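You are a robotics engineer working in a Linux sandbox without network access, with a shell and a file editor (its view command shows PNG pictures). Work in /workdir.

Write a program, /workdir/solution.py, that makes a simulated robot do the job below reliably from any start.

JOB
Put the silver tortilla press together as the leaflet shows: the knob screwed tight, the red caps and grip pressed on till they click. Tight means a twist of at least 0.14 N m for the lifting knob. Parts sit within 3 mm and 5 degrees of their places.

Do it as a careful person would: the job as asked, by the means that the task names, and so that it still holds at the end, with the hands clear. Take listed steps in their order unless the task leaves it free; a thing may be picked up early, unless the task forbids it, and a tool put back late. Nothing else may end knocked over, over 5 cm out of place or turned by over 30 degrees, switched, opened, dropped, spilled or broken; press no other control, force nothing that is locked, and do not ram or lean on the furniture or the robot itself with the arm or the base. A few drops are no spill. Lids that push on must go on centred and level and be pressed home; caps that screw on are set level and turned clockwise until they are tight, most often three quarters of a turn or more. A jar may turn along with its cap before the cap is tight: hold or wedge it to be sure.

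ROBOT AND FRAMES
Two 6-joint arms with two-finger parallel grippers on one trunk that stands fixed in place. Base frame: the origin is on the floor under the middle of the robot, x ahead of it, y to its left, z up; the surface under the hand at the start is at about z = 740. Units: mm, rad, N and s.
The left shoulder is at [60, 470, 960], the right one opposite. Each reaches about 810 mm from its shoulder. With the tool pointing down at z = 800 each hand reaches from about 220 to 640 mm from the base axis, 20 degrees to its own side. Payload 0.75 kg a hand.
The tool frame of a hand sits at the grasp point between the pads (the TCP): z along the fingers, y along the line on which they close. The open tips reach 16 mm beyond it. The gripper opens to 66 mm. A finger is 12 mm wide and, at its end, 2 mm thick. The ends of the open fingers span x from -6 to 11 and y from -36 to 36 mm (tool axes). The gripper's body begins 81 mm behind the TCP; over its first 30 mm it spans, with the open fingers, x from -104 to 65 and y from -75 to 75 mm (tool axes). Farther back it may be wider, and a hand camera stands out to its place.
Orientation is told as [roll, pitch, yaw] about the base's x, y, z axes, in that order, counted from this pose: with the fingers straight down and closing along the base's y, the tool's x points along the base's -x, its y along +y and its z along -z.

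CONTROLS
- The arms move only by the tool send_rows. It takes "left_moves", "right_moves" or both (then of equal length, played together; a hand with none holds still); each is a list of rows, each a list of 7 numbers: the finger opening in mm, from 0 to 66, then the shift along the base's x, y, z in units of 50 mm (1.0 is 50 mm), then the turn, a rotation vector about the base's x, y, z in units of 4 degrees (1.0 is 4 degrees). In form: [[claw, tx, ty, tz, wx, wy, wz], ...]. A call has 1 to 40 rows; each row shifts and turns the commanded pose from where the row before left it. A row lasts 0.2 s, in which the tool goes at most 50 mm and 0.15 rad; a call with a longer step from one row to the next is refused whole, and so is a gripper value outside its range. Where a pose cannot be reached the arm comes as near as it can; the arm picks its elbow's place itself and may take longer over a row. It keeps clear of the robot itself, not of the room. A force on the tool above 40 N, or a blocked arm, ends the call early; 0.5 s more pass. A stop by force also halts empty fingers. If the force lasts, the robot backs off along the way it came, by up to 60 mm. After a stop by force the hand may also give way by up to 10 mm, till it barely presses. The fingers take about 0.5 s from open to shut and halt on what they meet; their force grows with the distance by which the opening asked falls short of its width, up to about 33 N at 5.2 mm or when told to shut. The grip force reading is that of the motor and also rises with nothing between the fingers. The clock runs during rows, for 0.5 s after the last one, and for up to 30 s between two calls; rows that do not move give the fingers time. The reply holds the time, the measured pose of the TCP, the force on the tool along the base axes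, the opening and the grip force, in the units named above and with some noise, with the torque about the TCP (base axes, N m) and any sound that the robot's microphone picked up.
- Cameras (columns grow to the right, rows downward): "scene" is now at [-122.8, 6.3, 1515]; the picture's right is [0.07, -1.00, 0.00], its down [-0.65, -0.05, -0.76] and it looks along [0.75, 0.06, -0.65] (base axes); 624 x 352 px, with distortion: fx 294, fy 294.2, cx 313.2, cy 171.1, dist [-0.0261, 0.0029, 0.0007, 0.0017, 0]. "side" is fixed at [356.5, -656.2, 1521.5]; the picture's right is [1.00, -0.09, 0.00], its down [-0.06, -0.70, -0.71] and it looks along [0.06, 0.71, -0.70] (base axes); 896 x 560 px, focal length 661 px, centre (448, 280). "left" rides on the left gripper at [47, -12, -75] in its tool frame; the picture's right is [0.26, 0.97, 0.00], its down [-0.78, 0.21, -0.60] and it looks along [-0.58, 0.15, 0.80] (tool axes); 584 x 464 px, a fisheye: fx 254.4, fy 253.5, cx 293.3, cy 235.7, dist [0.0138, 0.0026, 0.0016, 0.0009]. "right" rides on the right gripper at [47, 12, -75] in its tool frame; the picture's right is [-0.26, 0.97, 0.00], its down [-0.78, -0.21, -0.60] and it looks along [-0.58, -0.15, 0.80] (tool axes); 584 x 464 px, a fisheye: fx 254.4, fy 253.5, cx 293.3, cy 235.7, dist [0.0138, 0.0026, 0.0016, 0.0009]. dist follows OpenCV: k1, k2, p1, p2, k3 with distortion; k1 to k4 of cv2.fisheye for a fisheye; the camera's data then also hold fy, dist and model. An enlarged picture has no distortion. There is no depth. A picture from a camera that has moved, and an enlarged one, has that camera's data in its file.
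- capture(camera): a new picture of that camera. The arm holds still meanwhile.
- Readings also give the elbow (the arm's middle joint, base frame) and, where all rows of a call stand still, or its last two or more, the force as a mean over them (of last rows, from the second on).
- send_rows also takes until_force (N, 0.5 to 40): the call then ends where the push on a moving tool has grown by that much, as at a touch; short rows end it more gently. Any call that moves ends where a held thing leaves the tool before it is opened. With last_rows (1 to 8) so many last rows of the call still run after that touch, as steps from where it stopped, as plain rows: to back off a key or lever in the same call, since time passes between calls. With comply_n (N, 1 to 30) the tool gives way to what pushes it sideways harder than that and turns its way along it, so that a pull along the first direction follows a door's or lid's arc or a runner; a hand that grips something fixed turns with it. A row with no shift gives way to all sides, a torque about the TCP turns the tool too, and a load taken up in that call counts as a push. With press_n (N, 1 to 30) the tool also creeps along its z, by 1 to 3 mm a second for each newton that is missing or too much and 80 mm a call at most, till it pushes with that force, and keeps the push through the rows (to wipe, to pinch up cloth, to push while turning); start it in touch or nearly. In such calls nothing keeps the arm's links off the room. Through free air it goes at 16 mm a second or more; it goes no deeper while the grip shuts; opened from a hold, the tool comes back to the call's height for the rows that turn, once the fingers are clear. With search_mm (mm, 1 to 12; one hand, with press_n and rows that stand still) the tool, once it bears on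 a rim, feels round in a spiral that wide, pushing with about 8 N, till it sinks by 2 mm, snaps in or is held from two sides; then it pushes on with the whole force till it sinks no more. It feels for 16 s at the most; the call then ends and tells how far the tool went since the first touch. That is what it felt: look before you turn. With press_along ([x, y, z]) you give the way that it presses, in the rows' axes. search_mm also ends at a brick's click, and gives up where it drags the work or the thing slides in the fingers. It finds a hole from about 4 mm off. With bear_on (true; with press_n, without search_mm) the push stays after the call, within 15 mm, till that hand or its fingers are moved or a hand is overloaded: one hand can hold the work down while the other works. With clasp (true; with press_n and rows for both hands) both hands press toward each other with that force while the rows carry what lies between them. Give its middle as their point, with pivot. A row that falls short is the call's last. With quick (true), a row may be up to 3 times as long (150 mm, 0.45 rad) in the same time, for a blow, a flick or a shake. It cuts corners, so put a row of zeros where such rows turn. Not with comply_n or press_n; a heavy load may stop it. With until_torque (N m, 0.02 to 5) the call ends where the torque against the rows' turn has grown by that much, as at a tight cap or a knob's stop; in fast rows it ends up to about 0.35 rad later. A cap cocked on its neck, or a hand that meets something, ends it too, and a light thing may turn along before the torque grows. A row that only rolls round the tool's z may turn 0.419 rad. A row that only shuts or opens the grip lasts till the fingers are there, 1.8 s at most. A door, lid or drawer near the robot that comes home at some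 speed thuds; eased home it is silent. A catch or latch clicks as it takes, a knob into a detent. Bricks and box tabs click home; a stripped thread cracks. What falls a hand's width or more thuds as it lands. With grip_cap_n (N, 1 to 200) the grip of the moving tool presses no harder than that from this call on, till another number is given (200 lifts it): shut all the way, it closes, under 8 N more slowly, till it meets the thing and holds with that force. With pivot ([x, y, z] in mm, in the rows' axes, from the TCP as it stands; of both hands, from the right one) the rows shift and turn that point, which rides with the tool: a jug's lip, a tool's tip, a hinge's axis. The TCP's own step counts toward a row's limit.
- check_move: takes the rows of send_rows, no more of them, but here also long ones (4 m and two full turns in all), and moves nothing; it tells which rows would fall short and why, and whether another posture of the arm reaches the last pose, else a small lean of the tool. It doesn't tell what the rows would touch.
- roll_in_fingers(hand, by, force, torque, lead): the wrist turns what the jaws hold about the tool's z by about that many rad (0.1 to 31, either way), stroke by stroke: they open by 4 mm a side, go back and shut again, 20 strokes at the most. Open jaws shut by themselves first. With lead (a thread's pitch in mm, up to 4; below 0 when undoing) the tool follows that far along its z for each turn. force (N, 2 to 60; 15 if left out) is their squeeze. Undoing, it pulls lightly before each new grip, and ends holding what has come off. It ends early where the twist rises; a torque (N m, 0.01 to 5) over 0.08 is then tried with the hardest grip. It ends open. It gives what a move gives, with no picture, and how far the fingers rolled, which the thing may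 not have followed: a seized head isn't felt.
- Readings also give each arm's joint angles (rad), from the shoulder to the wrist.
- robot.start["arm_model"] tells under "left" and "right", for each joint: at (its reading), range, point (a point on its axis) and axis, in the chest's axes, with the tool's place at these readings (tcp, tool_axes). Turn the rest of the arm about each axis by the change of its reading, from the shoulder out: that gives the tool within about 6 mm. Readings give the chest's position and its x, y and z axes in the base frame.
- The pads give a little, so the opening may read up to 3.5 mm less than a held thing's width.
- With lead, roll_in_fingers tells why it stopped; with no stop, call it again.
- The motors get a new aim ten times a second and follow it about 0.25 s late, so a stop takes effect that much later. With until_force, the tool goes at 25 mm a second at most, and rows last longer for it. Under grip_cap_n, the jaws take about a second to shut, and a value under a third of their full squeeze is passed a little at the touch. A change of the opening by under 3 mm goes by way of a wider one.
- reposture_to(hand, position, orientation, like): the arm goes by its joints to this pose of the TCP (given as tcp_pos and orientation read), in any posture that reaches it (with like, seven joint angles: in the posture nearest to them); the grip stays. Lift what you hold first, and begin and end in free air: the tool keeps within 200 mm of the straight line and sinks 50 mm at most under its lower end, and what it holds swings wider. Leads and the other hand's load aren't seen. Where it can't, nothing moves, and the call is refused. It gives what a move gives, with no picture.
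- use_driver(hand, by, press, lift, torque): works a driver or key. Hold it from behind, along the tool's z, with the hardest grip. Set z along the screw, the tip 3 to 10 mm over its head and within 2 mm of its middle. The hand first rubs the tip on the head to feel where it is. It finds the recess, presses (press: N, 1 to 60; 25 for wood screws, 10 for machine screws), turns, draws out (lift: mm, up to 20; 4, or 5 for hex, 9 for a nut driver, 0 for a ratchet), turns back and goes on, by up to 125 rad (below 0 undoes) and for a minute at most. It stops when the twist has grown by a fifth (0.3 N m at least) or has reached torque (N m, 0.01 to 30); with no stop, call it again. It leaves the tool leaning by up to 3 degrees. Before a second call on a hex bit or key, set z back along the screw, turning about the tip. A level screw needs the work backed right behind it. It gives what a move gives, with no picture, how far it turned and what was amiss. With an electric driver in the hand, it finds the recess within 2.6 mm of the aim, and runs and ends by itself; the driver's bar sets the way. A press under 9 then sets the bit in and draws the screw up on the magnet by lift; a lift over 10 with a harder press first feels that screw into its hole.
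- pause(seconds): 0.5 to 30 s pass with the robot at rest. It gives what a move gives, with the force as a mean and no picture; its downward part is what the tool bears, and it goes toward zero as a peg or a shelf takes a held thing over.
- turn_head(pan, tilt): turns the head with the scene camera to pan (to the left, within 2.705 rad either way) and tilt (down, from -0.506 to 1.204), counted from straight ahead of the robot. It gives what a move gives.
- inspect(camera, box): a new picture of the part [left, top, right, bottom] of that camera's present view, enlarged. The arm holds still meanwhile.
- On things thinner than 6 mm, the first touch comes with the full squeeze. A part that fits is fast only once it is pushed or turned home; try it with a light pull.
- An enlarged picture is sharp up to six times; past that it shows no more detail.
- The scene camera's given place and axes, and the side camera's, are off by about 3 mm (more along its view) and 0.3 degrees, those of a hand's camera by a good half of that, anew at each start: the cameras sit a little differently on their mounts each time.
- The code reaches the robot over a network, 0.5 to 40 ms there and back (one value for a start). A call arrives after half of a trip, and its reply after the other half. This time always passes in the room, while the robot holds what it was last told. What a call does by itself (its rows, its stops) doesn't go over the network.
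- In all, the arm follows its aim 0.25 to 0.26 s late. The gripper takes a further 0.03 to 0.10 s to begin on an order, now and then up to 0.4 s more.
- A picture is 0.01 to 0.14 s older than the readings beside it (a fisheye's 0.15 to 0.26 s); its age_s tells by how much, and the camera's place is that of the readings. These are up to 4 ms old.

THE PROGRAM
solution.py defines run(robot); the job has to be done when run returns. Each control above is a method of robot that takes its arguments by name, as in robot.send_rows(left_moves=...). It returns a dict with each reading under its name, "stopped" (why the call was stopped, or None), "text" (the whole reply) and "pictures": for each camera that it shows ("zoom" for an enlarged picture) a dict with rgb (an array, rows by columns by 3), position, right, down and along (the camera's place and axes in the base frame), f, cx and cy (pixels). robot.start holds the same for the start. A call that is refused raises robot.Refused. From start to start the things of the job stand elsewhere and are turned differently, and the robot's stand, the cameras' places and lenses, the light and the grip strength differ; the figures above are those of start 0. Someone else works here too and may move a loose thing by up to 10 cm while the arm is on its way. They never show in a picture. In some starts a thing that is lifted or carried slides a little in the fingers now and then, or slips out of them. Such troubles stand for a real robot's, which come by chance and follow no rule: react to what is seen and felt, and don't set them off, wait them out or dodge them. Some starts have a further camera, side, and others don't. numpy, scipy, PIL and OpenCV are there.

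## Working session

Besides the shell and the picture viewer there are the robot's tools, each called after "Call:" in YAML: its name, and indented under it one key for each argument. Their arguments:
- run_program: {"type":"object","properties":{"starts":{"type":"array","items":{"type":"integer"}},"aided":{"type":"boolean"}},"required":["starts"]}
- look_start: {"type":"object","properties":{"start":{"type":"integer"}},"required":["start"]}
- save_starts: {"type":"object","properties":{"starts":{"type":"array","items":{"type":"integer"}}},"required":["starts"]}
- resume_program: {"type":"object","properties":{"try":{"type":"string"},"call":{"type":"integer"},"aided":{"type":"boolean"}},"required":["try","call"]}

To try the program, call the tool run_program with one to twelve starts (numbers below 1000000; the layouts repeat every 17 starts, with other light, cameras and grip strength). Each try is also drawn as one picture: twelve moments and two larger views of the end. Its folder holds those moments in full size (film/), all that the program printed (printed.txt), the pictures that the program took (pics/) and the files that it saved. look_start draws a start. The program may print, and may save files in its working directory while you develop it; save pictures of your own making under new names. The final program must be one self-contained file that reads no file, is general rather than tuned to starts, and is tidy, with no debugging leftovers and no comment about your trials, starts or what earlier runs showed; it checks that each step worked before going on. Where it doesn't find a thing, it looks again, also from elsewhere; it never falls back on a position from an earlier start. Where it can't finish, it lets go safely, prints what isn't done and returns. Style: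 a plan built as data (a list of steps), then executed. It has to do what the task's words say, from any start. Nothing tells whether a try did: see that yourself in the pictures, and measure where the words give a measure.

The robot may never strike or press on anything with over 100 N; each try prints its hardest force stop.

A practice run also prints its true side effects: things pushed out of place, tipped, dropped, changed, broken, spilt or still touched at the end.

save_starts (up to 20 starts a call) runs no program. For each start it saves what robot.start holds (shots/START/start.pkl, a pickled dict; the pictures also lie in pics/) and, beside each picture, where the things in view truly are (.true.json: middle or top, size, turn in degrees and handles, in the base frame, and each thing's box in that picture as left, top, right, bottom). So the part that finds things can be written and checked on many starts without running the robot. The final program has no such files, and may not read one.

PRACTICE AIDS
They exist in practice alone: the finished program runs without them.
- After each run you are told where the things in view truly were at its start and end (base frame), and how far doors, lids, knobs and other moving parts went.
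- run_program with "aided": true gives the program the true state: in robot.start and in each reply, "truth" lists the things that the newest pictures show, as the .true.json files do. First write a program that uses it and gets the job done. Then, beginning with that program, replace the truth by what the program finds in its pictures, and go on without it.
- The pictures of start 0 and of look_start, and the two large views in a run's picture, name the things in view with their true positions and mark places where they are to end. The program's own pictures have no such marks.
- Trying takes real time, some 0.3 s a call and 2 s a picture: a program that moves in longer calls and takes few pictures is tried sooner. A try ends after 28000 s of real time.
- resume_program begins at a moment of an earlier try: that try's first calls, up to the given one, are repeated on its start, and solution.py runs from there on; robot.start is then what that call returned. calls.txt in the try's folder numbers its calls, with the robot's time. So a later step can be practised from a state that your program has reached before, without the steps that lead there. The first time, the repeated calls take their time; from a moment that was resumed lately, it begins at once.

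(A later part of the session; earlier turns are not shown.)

```bash
cd /workdir; ls; wc -l src/*.py; cat dev/mk.sh; cat src/k_arm.py
```

```text
__pycache__
dev
old
ov
pics
runs
shots
solution.py
src
start0
   147 src/k_arm.py
   102 src/k_cam.py
   208 src/k_find.py
   228 src/k_fit.py
    76 src/k_geom.py
   181 src/k_hand.py
   137 src/k_haul.py
   335 src/k_job.py
    61 src/k_kin.py
    72 src/k_kinds.py
   126 src/k_look.py
    90 src/k_parts.py
   290 src/k_plan.py
   175 src/k_room.py
   163 src/k_solid.py
   521 src/k_steps.py
  2912 total
#!/bin/bash
# mk.sh [dev files...]: builds solution.py from src (+ dev hooks if any file is given)
cd /workdir && python3 - "$@" <<'P'
import sys,os
mods='geom cam solid fit kin arm parts kinds room hand find look plan haul job steps'.split()
t='\n\n'.join(open(f'src/k_{m}.py').read() for m in mods if os.path.exists(f'src/k_{m}.py'))
for f in sys.argv[1:]:
    if f.endswith('.pkl'):
        import base64; t+='\nimport base64\nSTATE=pickle.loads(base64.b64decode(%r))\n'%base64.b64encode(open(f,'rb').read())
    else: t+='\n\n'+open(f).read()
open('solution.py','w').write(t)
P
python3 -m py_compile solution.py
STIFFNESS = vec(150, 140, 200, 45, 100, 11) * 1e3
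BAND = vec(2.5, 18.5, 5.5, 1.5, 2, 1) * 1e-3


class Arm:
    """One arm: keeps the commanded pose, and leads each joint by its friction and by what the tool is to
    exert: a force (N) and a torque about the vertical (wring, N mm)."""

    def __init__(self, robot, side, reply):
        self.robot, self.side, self.chain = robot, side, Chain(side)
        self.claw, self.trim = 66.0, np.zeros(6)
        self.exert, self.wring = np.zeros(3), 0.0
        self.read(reply)
        self.resync()

    def rest(self, q=None):
        """Takes note that the robot aims at the posture, or else about where the arm is, as it does after a stop."""
        self.aim, self.lead, self.heading = (self.q if q is None else q) + self.trim, -self.trim, np.zeros(6)
        self.adrift = q is None

    def band(self, q):
        """How far each joint trails its aim for friction; the shoulder's grows with its load."""
        load = 3.8e-5 * (self.chain.leverage(self.chain.forward(q)) - 450) + 5e-4 * max(self.exert[2], 0)
        return BAND + vec(0, load, 0, 0, 0, 0)

    def read(self, reply):
        s = self.side
        self.reply = reply
        self.T = pose(Rotation.from_euler('xyz', reply[s + '_orientation']).as_matrix() @ DOWN, reply[s + '_tcp_pos'])
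        self.q = np.delete(reply[s + '_joint angles'], 2)
        self.twist = -float(self.T[:3, 2] @ reply[s + '_wrist_torque'])
        self.width = reply[s + '_gripper_width']

    def rows(self, aims):
        """The rows that take the command through the aims."""
        rows, T = [], self.chain.forward(self.aim + self.lead)
        for q in aims:
            self.aim, self.lead = q, np.r_[self.exert, self.wring * Z] @ self.chain.jacobian(q) / STIFFNESS
            N = self.chain.forward(q + self.lead)
            d, w = N[:3, 3] - T[:3, 3], rotvec(N[:3, :3] @ T[:3, :3].T)
            rolls = norm(d) < 0.01 and norm(np.cross(w, N[:3, 2])) < 1e-5
            n = int(max(1, np.ceil(norm(d) / 49), np.ceil(norm(w) / (0.41 if rolls else 0.147))))
            rows += [[float(self.claw), *(d / n / 50).tolist(), *(np.degrees(w) / n / 4).tolist()]] * n
            T = N
        return rows

    def send(self, rows, **options):
        self.read(self.robot.send_rows(**{self.side + '_moves': rows}, **options))
        return self.reply

    def follow(self, path, still=0, touching=False, **options):
        """Plays a path of postures, one a row; tells whether it ran to its end."""
        if self.adrift and not touching:
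            self.resync()
        turned_at, heading, aims = self.q.copy(), self.heading.copy(), []
        q, aim, band = self.q, self.aim, self.band(path[-1])
        for p in path:
            moves = np.abs(p - q) > 0.9e-3
            turned_at = np.where(moves & (np.sign(p - q) != heading), q, turned_at)
            heading = np.where(moves, np.sign(p - q), heading)
            aim = np.where(moves, p + band * heading + self.trim, aim)
            q = np.where(moves, p, q)
            aims.append(aim)
        if not self.play(aims + aims[-1:] * still, **options):
            return False
        if not touching:
            moved = (self.q - turned_at) * heading > 2.2e-3
            lag = aim - self.trim - self.q
            self.trim = np.clip(self.trim + lag - np.where(moved, band * heading, np.clip(lag, -band, band)), -0.06, 0.06)
            heading = np.where(moved | (heading == self.heading), heading, 0)
        self.heading = heading
        return True

    def play(self, aims, **options):
        rows = self.rows(aims)
        for i in range(0, len(rows), 40):
            reply = self.send(rows[i:i + 40], **options)
            if reply['stopped'] or 'out of reach' in reply['text']:
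                self.rest() if reply['stopped'] else self.resync()
                return False
        return True

    def resync(self):
        """Sets the commanded pose to the measured one."""
        s, now, q = self.side, self.reply, self.chain.near(self.T, self.q)
        with suppress(self.robot.Refused):
            self.read(self.robot.reposture_to(hand=s, position=now[s + '_tcp_pos'], orientation=now[s + '_orientation'],
                                              like=now[s + '_joint angles']))
        self.rest(q)

    def line(self, T, step=30.0, turn=0.12, start=None):
        """Postures along the straight way to a pose, or None where the arm cannot follow it."""
        q = self.q if start is None else start
        A = self.chain.forward(q)
        d, w = T[:3, 3] - A[:3, 3], rotvec(T[:3, :3] @ A[:3, :3].T)
        n, path = int(max(1, np.ceil(norm(d) / step), np.ceil(norm(w) / turn))), []
        for k in range(1, n + 1):
            q = self.chain.near(between(A, T, k / n), q)
            if q is None:
                return None
            path.append(q)
        return path

    def sweep(self, postures, step=42.0, turn=0.135):
        """Postures along the way by the joints through the given ones, eased at both ends."""
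        knots = [self.q] + list(postures)
        fine = np.vstack([self.q] + [np.linspace(a, b, 13)[1:] for a, b in zip(knots, knots[1:])])
        poses = [self.chain.forward(q) for q in fine]
        cost = [max(norm(b[:3, 3] - a[:3, 3]) / step, norm(rotvec(b[:3, :3] @ a[:3, :3].T)) / turn,
                    np.abs(p - q).max() / 0.25, 1e-6) for a, b, p, q in zip(poses, poses[1:], fine, fine[1:])]
        s = np.r_[0, np.cumsum(cost)]
        speed = np.r_[0.45, np.ones(max(0, int(np.ceil(s[-1] - 0.9)))), 0.45]
        at = np.cumsum(speed) / speed.sum() * s[-1]
        return list(np.column_stack([np.interp(at, s, fine[:, j]) for j in range(6)]))

    def settle(self, q, within=1.0, point=(0, 0, 0), tries=4):
        """Corrects the posture till a point of the tool is read within so many mm of its place.

        Small errors are made up without the shoulder, which has the most friction."""
        for _ in range(tries):
            J = self.chain.jacobian(q)
            J = np.vstack([J[:3] + np.cross(J[3:].T, self.T[:3, :3] @ point).T, 45 * J[3:]])
            e = J @ (q - self.q)
            if norm(e) < 1.2 * within:
                break
            step = q - self.q
            if abs(step[1]) < 0.008:
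                J[:, 1] = 0
                step = np.linalg.solve(J.T @ J + 150 * np.eye(6), J.T @ e)
            if not self.follow([self.q + 0.85 * step], still=1):
                break

    def roll(self, angle, step, **options):
        """Turns the last joint alone, clockwise as seen along the tool, to the angle."""
        goal = np.r_[self.aim[:5], self.chain.sign * angle]
        return self.play(np.linspace(self.aim, goal, int(norm(goal - self.aim) / step) + 2)[1:], **options)

    def relax(self):
        """Stops pushing on whatever is touched."""
        self.exert, self.wring = np.zeros(3), 0.0
        self.play([self.q + self.trim] * 2)
        self.heading = np.zeros(6)

    def grip(self, claw, **options):
        self.claw = claw
        if self.send([[float(claw), 0, 0, 0, 0, 0, 0]], **options)['stopped']:
            self.rest()
```

```bash
cd /workdir; cat src/k_hand.py
```

```text
class Trouble(Exception):
    """A step did not go as planned."""


class Unseen(Trouble):
    """A part does not show in the pictures where it should."""


class Hand(Arm):
    """An arm in the room: where its fingers truly are, what they hold, and how to move without touching things."""

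    def __init__(self, robot, side, reply, room):
        self.wrist = Frame(np.eye(4))
        self.tool = Frame(np.eye(4), parent=self.wrist)
        self.fingers = [Frame(np.eye(4), parent=self.tool, solid=finger_solid(k)) for k in (1, -1)]
        self.palm = Frame(np.eye(4), parent=self.tool, solid=palm_solid())
        self.forearm = Frame(np.eye(4), solid=Solid(50.0).rod((0, 0, 0), Z, (-30, FOREARM + 30), 42).done())
        self.room, self.other, self.doubt = room, None, vec(4.0, 0.05)
        super().__init__(robot, side, reply)
        self.held = self.grasp = self.way_out = None
        self.lens, self.gains = np.eye(4), white_balance(reply['pictures'][side])
        self.mount = self.shot()[1].T
        self.home = self.posture(pose(rot(Z * 0.9 * self.chain.sign) @ DOWN, (270, -450 * self.chain.sign, 1040)))

    def read(self, reply):
        super().read(reply)
        self.room.hear(str(reply.get('heard')))
        self.wrist.T = self.T
        elbow, _, axes, _ = self.chain.links(self.q)
        self.forearm.T = pose(axes, elbow)
        for finger, k in zip(self.fingers, (1, -1)):
            finger.T = pose(None, k * self.width / 2 * Y)

    @property
    def now(self):
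        return self.tool.world

    def posture(self, T, spare=0.0):
        """The posture for a true pose of the tool, the wrist well bent; None if there is none with that much to spare."""
        T = T @ inv(self.tool.T)
        if self.chain.stretch(T) < 603 - 10 * spare:
            return next((q for q in self.chain.solve(T, 0.04 + 0.08 * spare) if q[4] > 0.2 + 0.1 * spare), None)

    def spheres(self, q, opening=None, load=None):
        """The arm, the hand and its load (points in the tool's frame) as spheres in the room."""
        elbow, wrist, _, T = self.chain.links(q)
        finger = FINGER + (0, (self.width if opening is None else opening) / 2, 0, 0)
        local = [finger, finger * (1, -1, 1, 1), PALM, [(*self.mount[:3, 3], 15)]]
        local = np.vstack(local + ([] if load is None else [load]))
        local[:, :3] = apply(T @ self.tool.T, local[:, :3])
        return np.vstack([local, as_spheres(np.linspace(wrist, elbow, 7), 40)])

    def load(self):
        """What is held, as small spheres in the tool's frame."""
        if self.held is not None:
            return as_spheres(self.held.points(self.held.T), 1.0)

    def route(self, goal):
        """Postures by which the arm gets to the goal clear of everything, or None."""
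        obstacles, other, load = self.room.obstacles(self.tool, self.other.tool), self.other.body(), self.load()

        def gap(q):
            s = self.spheres(q, max(self.width, self.claw), load)
            upper_arm = as_spheres(np.linspace(self.chain.shoulder, self.chain.links(q)[0], 7), 45)
            return min(gap_to(s, obstacles), gap_between(s, other) - 15, gap_between(s[:-7], upper_arm))

        def span(a, b):
            return norm((b - a) * (600, 600, 450, 160, 220, 110))

        def free(a, b):
            s, whole = 0.0, span(a, b) + 1e-6
            while s < whole:
                q = a + (b - a) * s / whole
                spare = gap(q) - min([margin] + [g + margin / 230 * span(q, end) for end, g in ends])
                if spare < 0:
                    return False
                s += max(12.0, spare)
            return True

        def raised(q):
            T = self.chain.forward(q)
            found = [self.chain.near(shifted(T, d), q, 0.05) for d in (55 * Z, 110 * Z, -70 * T[:3, 2])]
            return [p for p in found if p is not None] + [q + up for up in lifts]

        lifts = [vec(0, -0.16, 0, 0, 0.16, 0), vec(0, -0.32, 0.05, 0, 0.27, 0), vec(0, -0.55, 0.35, 0, 0.2, 0)]
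        ways = [[]] + [[p] for q in (self.q, goal, (self.q + goal) / 2) for p in raised(q)]
        ways += [[a, *via, b] for a in raised(self.q) for b in raised(goal) for via in ([], [(a + b) / 2 + lifts[1]], [self.home])]
        ways.sort(key=lambda way: sum(map(span, [self.q] + way, way + [goal])))
        noise = np.random.default_rng(0).normal(size=(120, 2, 6)) * (0.3, 0.2, 0.3, 0.4, 0.3, 0.5) + lifts[1]
        detours = [[raised(self.q)[0], self.q + a, goal + b, raised(goal)[0]] for a, b in noise]
        for margin, tried in ((28, ways), (16, ways + detours), (7, ways + detours)):
            ends = [(q, min(gap(q), margin) - 4) for q in (self.q, goal)]
            for way in tried:
                way = [np.clip(q, LIMITS[:, 0] + (0.05, 0.05, 0.05, 0.05, 2.0, 0.05), LIMITS[:, 1] - 0.05) for q in way]
                if all(map(free, [self.q] + way, way + [goal])):
                    return way + [goal]

    def shapes(self):
        return self.fingers + [self.palm, self.forearm]

    def body(self):
        return self.spheres(self.q, load=self.load())

    def forget(self):
        """How far the fingers lie from where they are read changes with the posture, all but their roll."""
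        self.tool.T = pose(rot(rotvec(self.tool.T[:3, :3]) * (0.3, 0.3, 0.9)), 0.3 * self.tool.T[:3, 3])
        self.doubt = np.maximum(self.doubt, (4.0, 0.03))

    def carry_out(self, path, **options):
        if not self.follow(path, **options):
            raise Trouble(f'the {self.side} hand fell short ({self.reply["stopped"] or "out of reach"})')

    def travel(self, q, within):
        way = None if q is None else self.route(q)
        if way is None:
            raise Trouble(f'the {self.side} hand ' + ('cannot reach so far' if q is None else 'finds no free way'))
        self.carry_out(self.sweep(way))
        self.settle(q, within)

    def go(self, T, within=4.0):
        """Travels to a pose by a free way."""
        self.forget()
        self.travel(self.posture(T), within)

    def go_home(self):
        if norm(self.q - self.home) > 0.15:
            self.forget()
            self.travel(self.home, 25.0)

    def straight(self, poses, step, start=None):
        """Postures along straight ways through true poses of the tool, or None."""
        path = []
        for T in poses:
            more = self.line(T @ inv(self.tool.T), step, 0.008 * step + 0.02, path[-1] if path else start)
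            if more is None:
                return None
            path += more
        return path

    def slide(self, *poses, step=15.0, within=None, point=(0, 0, 0), touching=False):
        path = self.straight(poses, step)
        if path is None:
            raise Trouble(f'the {self.side} hand cannot follow a straight way')
        self.carry_out(path, still=1 if within else 0, touching=touching)
        if within:
            self.settle(path[-1], within, point)

    def pinch(self, grasp, **options):
        """Shuts the fingers, a little higher if they catch on the bench, and checks that they meet the part."""
        self.grasp = grasp
        self.grip(0, **options)
        if self.reply['stopped']:
            self.slide(shifted(self.now, 1.5 * Z))
            self.grip(0, **options)
        if not self.feels(3.6):
            raise Trouble(f'the {self.side} fingers shut to {self.width:.0f} mm, not {grasp.width:.0f}')

    def feels(self, give=5.0):
        return -give < self.width - self.grasp.width < 3.5

    def check_hold(self):
        slip = self.held.T @ self.grasp.T
        if norm(apply(slip, PINCH) - PINCH) > 8 or norm(rotvec(slip[:3, :3])) > 0.35:
            raise Trouble(f'the {self.held.name} has slid too far in the fingers')

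    def let_go(self, distance=45.0):
        """Opens the fingers and draws them off what they pinched."""
        self.relax()
        self.grip(min(66, self.grasp.width + 14))
        self.held = self.grasp = self.way_out = None
        self.slide(back(self.now, distance))

    def shot(self):
        """A picture of the hand's camera, with its frame."""
        view = View(self.robot.capture(camera=self.side)['pictures'][self.side], self.gains)
        return view, Frame(self.lens @ inv(self.T) @ view.T, parent=self.tool)

    def true_lens(self):
        """A held part lies midway between the pads: as far as it seems to lie aside, the camera sits off its place."""
        aside = pose(None, -0.5 * apply(self.held.T @ self.grasp.T, PINCH)[1] * Y)
        self.lens, self.held.T, self.tool.T = aside @ self.lens, aside @ self.held.T, self.tool.T @ inv(aside)
```

```bash
cd /workdir; cat src/k_job.py
```

```text
def approach(hand, hold, place, sights):
    """Brings the open fingers to a part, looking twice on the way. place() is the part's pose as then known."""
    hand.claw, before = hold.opening, back(place() @ hold.T, 50)
    higher = shifted(before, 40 * Z * (1.2 + before[2, 2]))
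    hand.go(higher if sights[0].parent is None and hand.posture(higher, 0.5) is not None else before)
    look([hand], sights, LOST)
    hand.way_out = -45 * hand.now[:3, 2]
    hand.slide(back(place() @ hold.T, 22), within=1.5)
    look([hand], sights)
    hand.slide(place() @ hold.T, step=10.0, within=1.0)


def take(hand, part, hold):
    """Goes to a part and pinches it."""
    approach(hand, hold, lambda: part.world, [part])
    hand.pinch(hold.grasp)


def straighten(hand, part, hold):
    """Shuts the fingers where the lever or its grip belongs, which swings the lever to the middle."""
    base, lever = part.root, part if part.kind is LEVER else part.parent
    approach(hand, hold, lambda: base.world @ part.seat.on_base, [base])
    hand.pinch(hold.grasp)
    lever.T = lever.seat.T


def own(hand, part, hold):
    """From now on the pinched part goes with the hand."""
    part.attach(hand.tool, inv(hold.grasp.T))
    hand.held, part.seat = part, None


def draw(hand, poses, force):
    """Slides the held part through poses of its own, leading with the force that this takes."""
    tools = [T @ inv(hand.held.T) for T in poses]
    hand.exert = hand.exert * Z + force * unit((tools[-1] - hand.now)[:3, 3] * (1, 1, 0))
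    hand.slide(*tools, step=12.0, touching=True)


def release(hand, T):
    """Leaves the held part loose, where it rests at about T."""
    part = hand.held
    part.attach(None, T)
    hand.let_go()
    look([hand], [part], LOST)


def pick(hand, part, hold):
    lift = lift_of(part)
    hand.other.go_home()
    take(hand, part, hold)
    own(hand, part, hold)
    if hold.drag is not None:
        draw(hand, [hold.drag @ hold.turn], 0.4 * part.kind.weight)
    hand.exert, hand.way_out = part.kind.weight * Z, None
    hand.slide(shifted(hand.now, lift), step=10.0, within=4.0)
    look([hand], [part])


def put(hand, T):
    """Sets the held part down at T."""
    def tool(height):
        return shifted(T, height * Z) @ inv(hand.held.T)

    hand.go(tool(45))
    with suppress(Unseen):
        look([hand], [hand.held])
    hand.check_hold()
    hand.slide(tool(10), step=12.0, within=2.0)
    hand.slide(tool(-8), step=4.0, touching=True)
    release(hand, T)


class Job:
    """The hands, the parts, and the moving of parts about the bench."""

    def __init__(self, robot):
        self.robot, self.room = robot, Room()
        self.hands = [Hand(robot, side, robot.start, self.room) for side in ('left', 'right')]
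        self.hands[0].other, self.hands[1].other = self.hands[::-1]
        self.head = Head(robot, self.room)
        self.room.parts = [Part(kind) for kind in (BASE, UPPER, LOWER, LEVER, PIN, PIN, GRIP, KNOB, CAP, CAP)]
        self.base, self.upper = self.room.parts[:2]
        self.base.seat, self.station, self.attempt = BASE_SEAT, None, 0

    def seated(self, seat):
        return next((part for part in self.room.parts if part.seat is seat), None)

    def loose(self):
        return [part for part in self.room.parts if part.seat is None and part.parent is None]

    def obstacles(self, *without):
        return self.room.obstacles(*without, *(hand.tool for hand in self.hands))

    def fixtures(self):
        """The obstacles that cannot be moved aside."""
        return self.obstacles(self.base, *(p for p in self.loose() if not self.room.in_holder(p.kind, p.T)))

    def zone(self):
        """The patch of the bench that is kept free for building."""
        return [shadow(apply(self.base.T if self.station is None else self.station, WORKSPACE))]

    def go_home(self):
        for hand in sorted(self.hands, key=lambda h: -h.now[2, 3]):
            hand.go_home()

    def survey(self):
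        """Finds the base and all loose parts; what the head misses from three bearings, the hands look for."""
        self.go_home()
        missing, seen = [self.base] + self.loose(), False
        for pan in (0.15, -0.2, 0.5):
            if missing and self.head.overlook(pan):
                seen = True
                self.head.locate(missing)
                missing = [part for part in missing if not part.found]
        if not seen:
            raise Trouble('the parts board is not in sight')
        for hand, x, y in [(h, x, -h.chain.sign * y) for h in self.hands for y in (80, 330) for x in (330, 520)]:
            if missing:
                missing = self.search(hand, vec(x, y, TABLE), missing)
        self.go_home()
        if missing:
            raise Trouble(f'the {missing[0].name} is nowhere to be seen')

    def search(self, hand, spot, parts):
        """Looks for parts with a hand's camera from high above a spot; gives those that it does not see."""
        T = lookout(hand, spot, Z, hand.other.spheres(hand.other.home), 200)
        if T is None:
            return parts
        hand.other.go_home()
        hand.go(T, 20.0)
        hand.read(self.robot.pause(seconds=0.5))
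        view = true_view(hand.shot())
        for part in parts:
            for T in candidates([view], self.room, part)[:4]:
                best = examine(view, self.room, part, T, hand.shapes())
                if best.score > 0.8 * part.kind.score and not part.found:
                    part.T, part.found = best.T, True
        return [part for part in parts if not part.found]

    def glance(self, part):
        """Has the nearer hand look at a part from above, if it can."""
        hand = min(self.hands, key=lambda h: norm(h.chain.shoulder - part.middle))
        hand.other.go_home()
        T = lookout(hand, part.middle, Z, hand.other.body(), 50 + 0.7 * part.solid.radius)
        if T is not None:
            hand.go(T, 10.0)
            look([hand], [part], LOST)

    def look_over(self, *parts):
        """Has both hands look at the press, each from its own side, and at some of its parts."""
        self.go_home()
        eyes, spot = [], apply(self.base.T, 40 * Z)
        for hand in self.hands:
            T = lookout(hand, spot, Z - 0.7 * hand.chain.sign * Y, hand.other.body(), 130)
            if T is not None:
                hand.go(T, 10.0)
                eyes.append(hand)
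        if not eyes:
            raise Trouble('no hand can look at the press')
        look(eyes, [self.base, *parts], LOST)

    def confirm(self, part):
        """Looks again for a part that should be in its seat; if the press shows without it, it counts as loose."""
        try:
            self.look_over(part)
        except Unseen:
            if self.base.score < 0.6 * BASE.score:
                raise
        if part.count > 10 and part.score < (0.68 if part.kind.round else 0.4) * part.kind.score:
            part.attach(None)
            part.seat, part.fast, part.seen_close = None, False, False
            raise Trouble(f'the {part.name} is not in its place')

    def goals(self, seat):
        """The holds that can put a part into its seat; if need be, ones that pass closer to the trunk."""
        base = self.base.T if self.station is None else self.station
        for spare, closer in ((1.0, 0), (0.4, 0), (0.4, 6), (0.1, 12)):
            found = seat_holds(self.hands, seat, shifted(base, closer * X), self.fixtures(), spare)
            if found:
                break
        return found

    def small(self, but, socketed=False):
        """The small loose parts; socketed: the pins that still stand in their sockets count too."""
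        return [p for p in self.loose() if p.kind.round and p not in but and (socketed or not self.room.in_holder(p.kind, p.T))]

    def picks(self, part, zone, busy=()):
        """The holds that lift a part, once the small parts in its way are moved aside and it is slid within reach."""
        stuck = 0
        for _ in range(8):
            found = picks_of(self.hands, part, self.obstacles())
            if found:
                return found
            small = self.small([part, *busy], stuck > 0)
            bare = self.obstacles(*small)
            blocked = picks_of(self.hands, part, bare)
            slide = None if blocked else cheapest(slides_of(self.hands, part, self.obstacles()).values())
            if slide is not None:
                slide.hand.other.go_home()
                take(slide.hand, part, slide)
                own(slide.hand, part, slide)
                draw(slide.hand, [slide.drag], 0.4 * part.kind.weight)
                release(slide.hand, pose(part.world[:3, :3], (*part.world[:2, 3], slide.drag[2, 3])))
                continue
            hold = cheapest((blocked or slides_of(self.hands, part, bare)).values())
            if hold is not None:
                lane = [shadow(below(hold.spheres, 780), part.points(), part.points(hold.drag))]
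                blocker = min(small, key=lambda p: apart(lane, p.points()))
                self.park(blocker, zone + lane + [shadow(blocker.points())], [part, *busy])
            elif stuck > 1:
                break
            else:
                stuck += 1
                self.glance(part)
        raise Trouble(f'no hand can pick up the {part.name}')

    def hop(self, part, picks, goals, zone):
        """Moves a part one rest nearer to the goal holds, or makes room for that; tells whether it could."""
        plan = next_hop(self.room, part, picks, goals, zone)
        if plan is None:
            return not part.kind.round and self.make_room(part, picks, goals, zone)
        hold, T, there = plan
        pick(hold.hand, part, hold)
        put(hold.hand, T @ there.turn)
        return True

    def make_room(self, part, picks, goals, zone):
        """Moves the small parts away from where a big one could rest; tells whether there were any."""
        small = self.small([part])
        plan = next_hop(self.room, part, picks, goals, zone, small)
        if plan is None:
            return False
        _, T, there = plan
        lane = [shadow(below(there.spheres, 780), *(part.points(shifted(T, 16 * d)) for d in (X, -X, Y, -Y)))]
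        blockers = [p for p in small if not outside(lane, p.kind, p.T)]
        for blocker in blockers:
            self.park(blocker, (zone or self.zone()) + lane, [part])
        return bool(blockers)

    def next_seat(self, kind):
        return next(seat for seat in SEATS if seat.kind is kind and self.seated(seat) is None)

    def park(self, part, zone, busy=(), ready=False):
        """Moves a part out of a zone, if possible to where it can be picked up for its seat without more ado.

        busy: the parts that it makes way for. ready: it has to lie so, even if it is out of the zone already."""
        goals = None
        for _ in range(5):
            clear = not busy and self.room.in_holder(part.kind, part.T) or outside(zone, part.kind, part.T)
            if clear and not ready:
                return
            goals = goals or self.goals(self.next_seat(part.kind))
            picks = self.picks(part, zone, busy)
            if clear and (not goals or any(key in goals and picks[key].drag is None for key in picks)):
                return
            if not self.hop(part, picks, goals, zone):
                if clear:
                    return
                if not self.hop(part, picks, {}, zone):
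                    break
        raise Trouble(f'there is no place to set the {part.name} aside')

    def clear(self, zone, but=None):
        """Moves all parts out of a zone, but for those that stand in their holders."""
        for part in sorted(self.loose(), key=lambda p: (p.kind.weight, p.middle[0])):
            if part is not but:
                self.park(part, zone)

    def fetch(self, seat):
        """Picks up a part for a seat, by way of other hands and grasps if need be; gives the hold for the seat."""
        self.clear(self.zone())
        goals = self.goals(seat)
        if not goals:
            raise Trouble(f'no hand can put the {seat.kind.name} in its place')
        shoulder = cheapest(goals.values()).hand.chain.shoulder
        part = min((p for p in self.loose() if p.kind is seat.kind),
                   key=lambda p: norm(p.middle - shoulder) + 300 * (p.kind is CAP) * (1 - p.T[2, 2]))
        for _ in range(5):
            picks = self.picks(part, self.zone())
            key = min((k for k in picks if k in goals), key=lambda k: picks[k].cost + goals[k].cost, default=None)
            if key is not None:
                pick(key[0], part, picks[key])
                return goals[key]
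            if not self.hop(part, picks, goals, []):
                break
        raise Trouble(f'the {part.name} cannot be grasped the way that its place needs')

    def put_away(self, hand):
        """Sets a held part down on a free spot, or else where it is."""
        part, obstacles, T = hand.held, self.obstacles(), inv(hand.held.T)
        hand.grasp = Grasp(apply(T, PINCH), T[:3, 2], T[:3, 1], hand.grasp.width, hand.grasp.slant)
        for zone in (self.zone(), []):
            for T in rests(self.room, part, [hand], zone, 6):
                hold = best_hold(hand, hand.grasp, part.kind, T, 45 * Z, obstacles, reach=LAY_REACH)
                if hold is not None:
                    return put(hand, T @ hold.turn)
        raise Trouble(f'there is no place to put the {part.name} down')

    def lower(self, hand):
        """Lowers a held part straight down till it or the hand meets something, and lets it go."""
        body, obstacles, part = hand.body(), self.obstacles(), hand.held
        drop = next(d for d in range(0, 600, 3) if gap_to(body - (0, 0, d, 0), obstacles) < -3)
        with suppress(Trouble):
            hand.slide(shifted(hand.now, -drop * Z), step=6.0, touching=True)
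        part.attach(None)
        part.seen_close = False
        hand.let_go()

    def free_hand(self, hand):
        """Gets a hand out of whatever it was doing."""
        part = hand.held
        if part is not None and (part is self.base or hand.claw > 0 or hand.width < 4 or part.seat is not None):
            part.attach(None) if part.seat in (None, BASE_SEAT) else part.attach(self.seated(part.seat.on), part.seat.T)
            part.seen_close, hand.held = False, None
        if hand.held is None and hand.grasp is not None:
            hand.let_go()
        elif hand.way_out is not None:
            way_out, hand.way_out = hand.way_out, None
            hand.slide(shifted(hand.now, way_out), step=6.0, touching=True)

    def recover(self):
        """After trouble, leaves the hands empty and clear."""
        for hand in sorted(self.hands, key=lambda h: h.held is not None):
            hand.exert, hand.wring = hand.exert * Z, 0.0
            with suppress(Trouble, self.robot.Refused):
                self.free_hand(hand)
        for hand in sorted(self.hands, key=lambda h: h.held is not None):
            for rid in (self.put_away, self.put_away, self.put_away, self.lower, self.lower):
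                with suppress(Trouble, self.robot.Refused):
                    if hand.grasp is not None:
                        self.free_hand(hand)
                    if hand.held is not None:
                        rid(hand)
                    hand.go_home()
```

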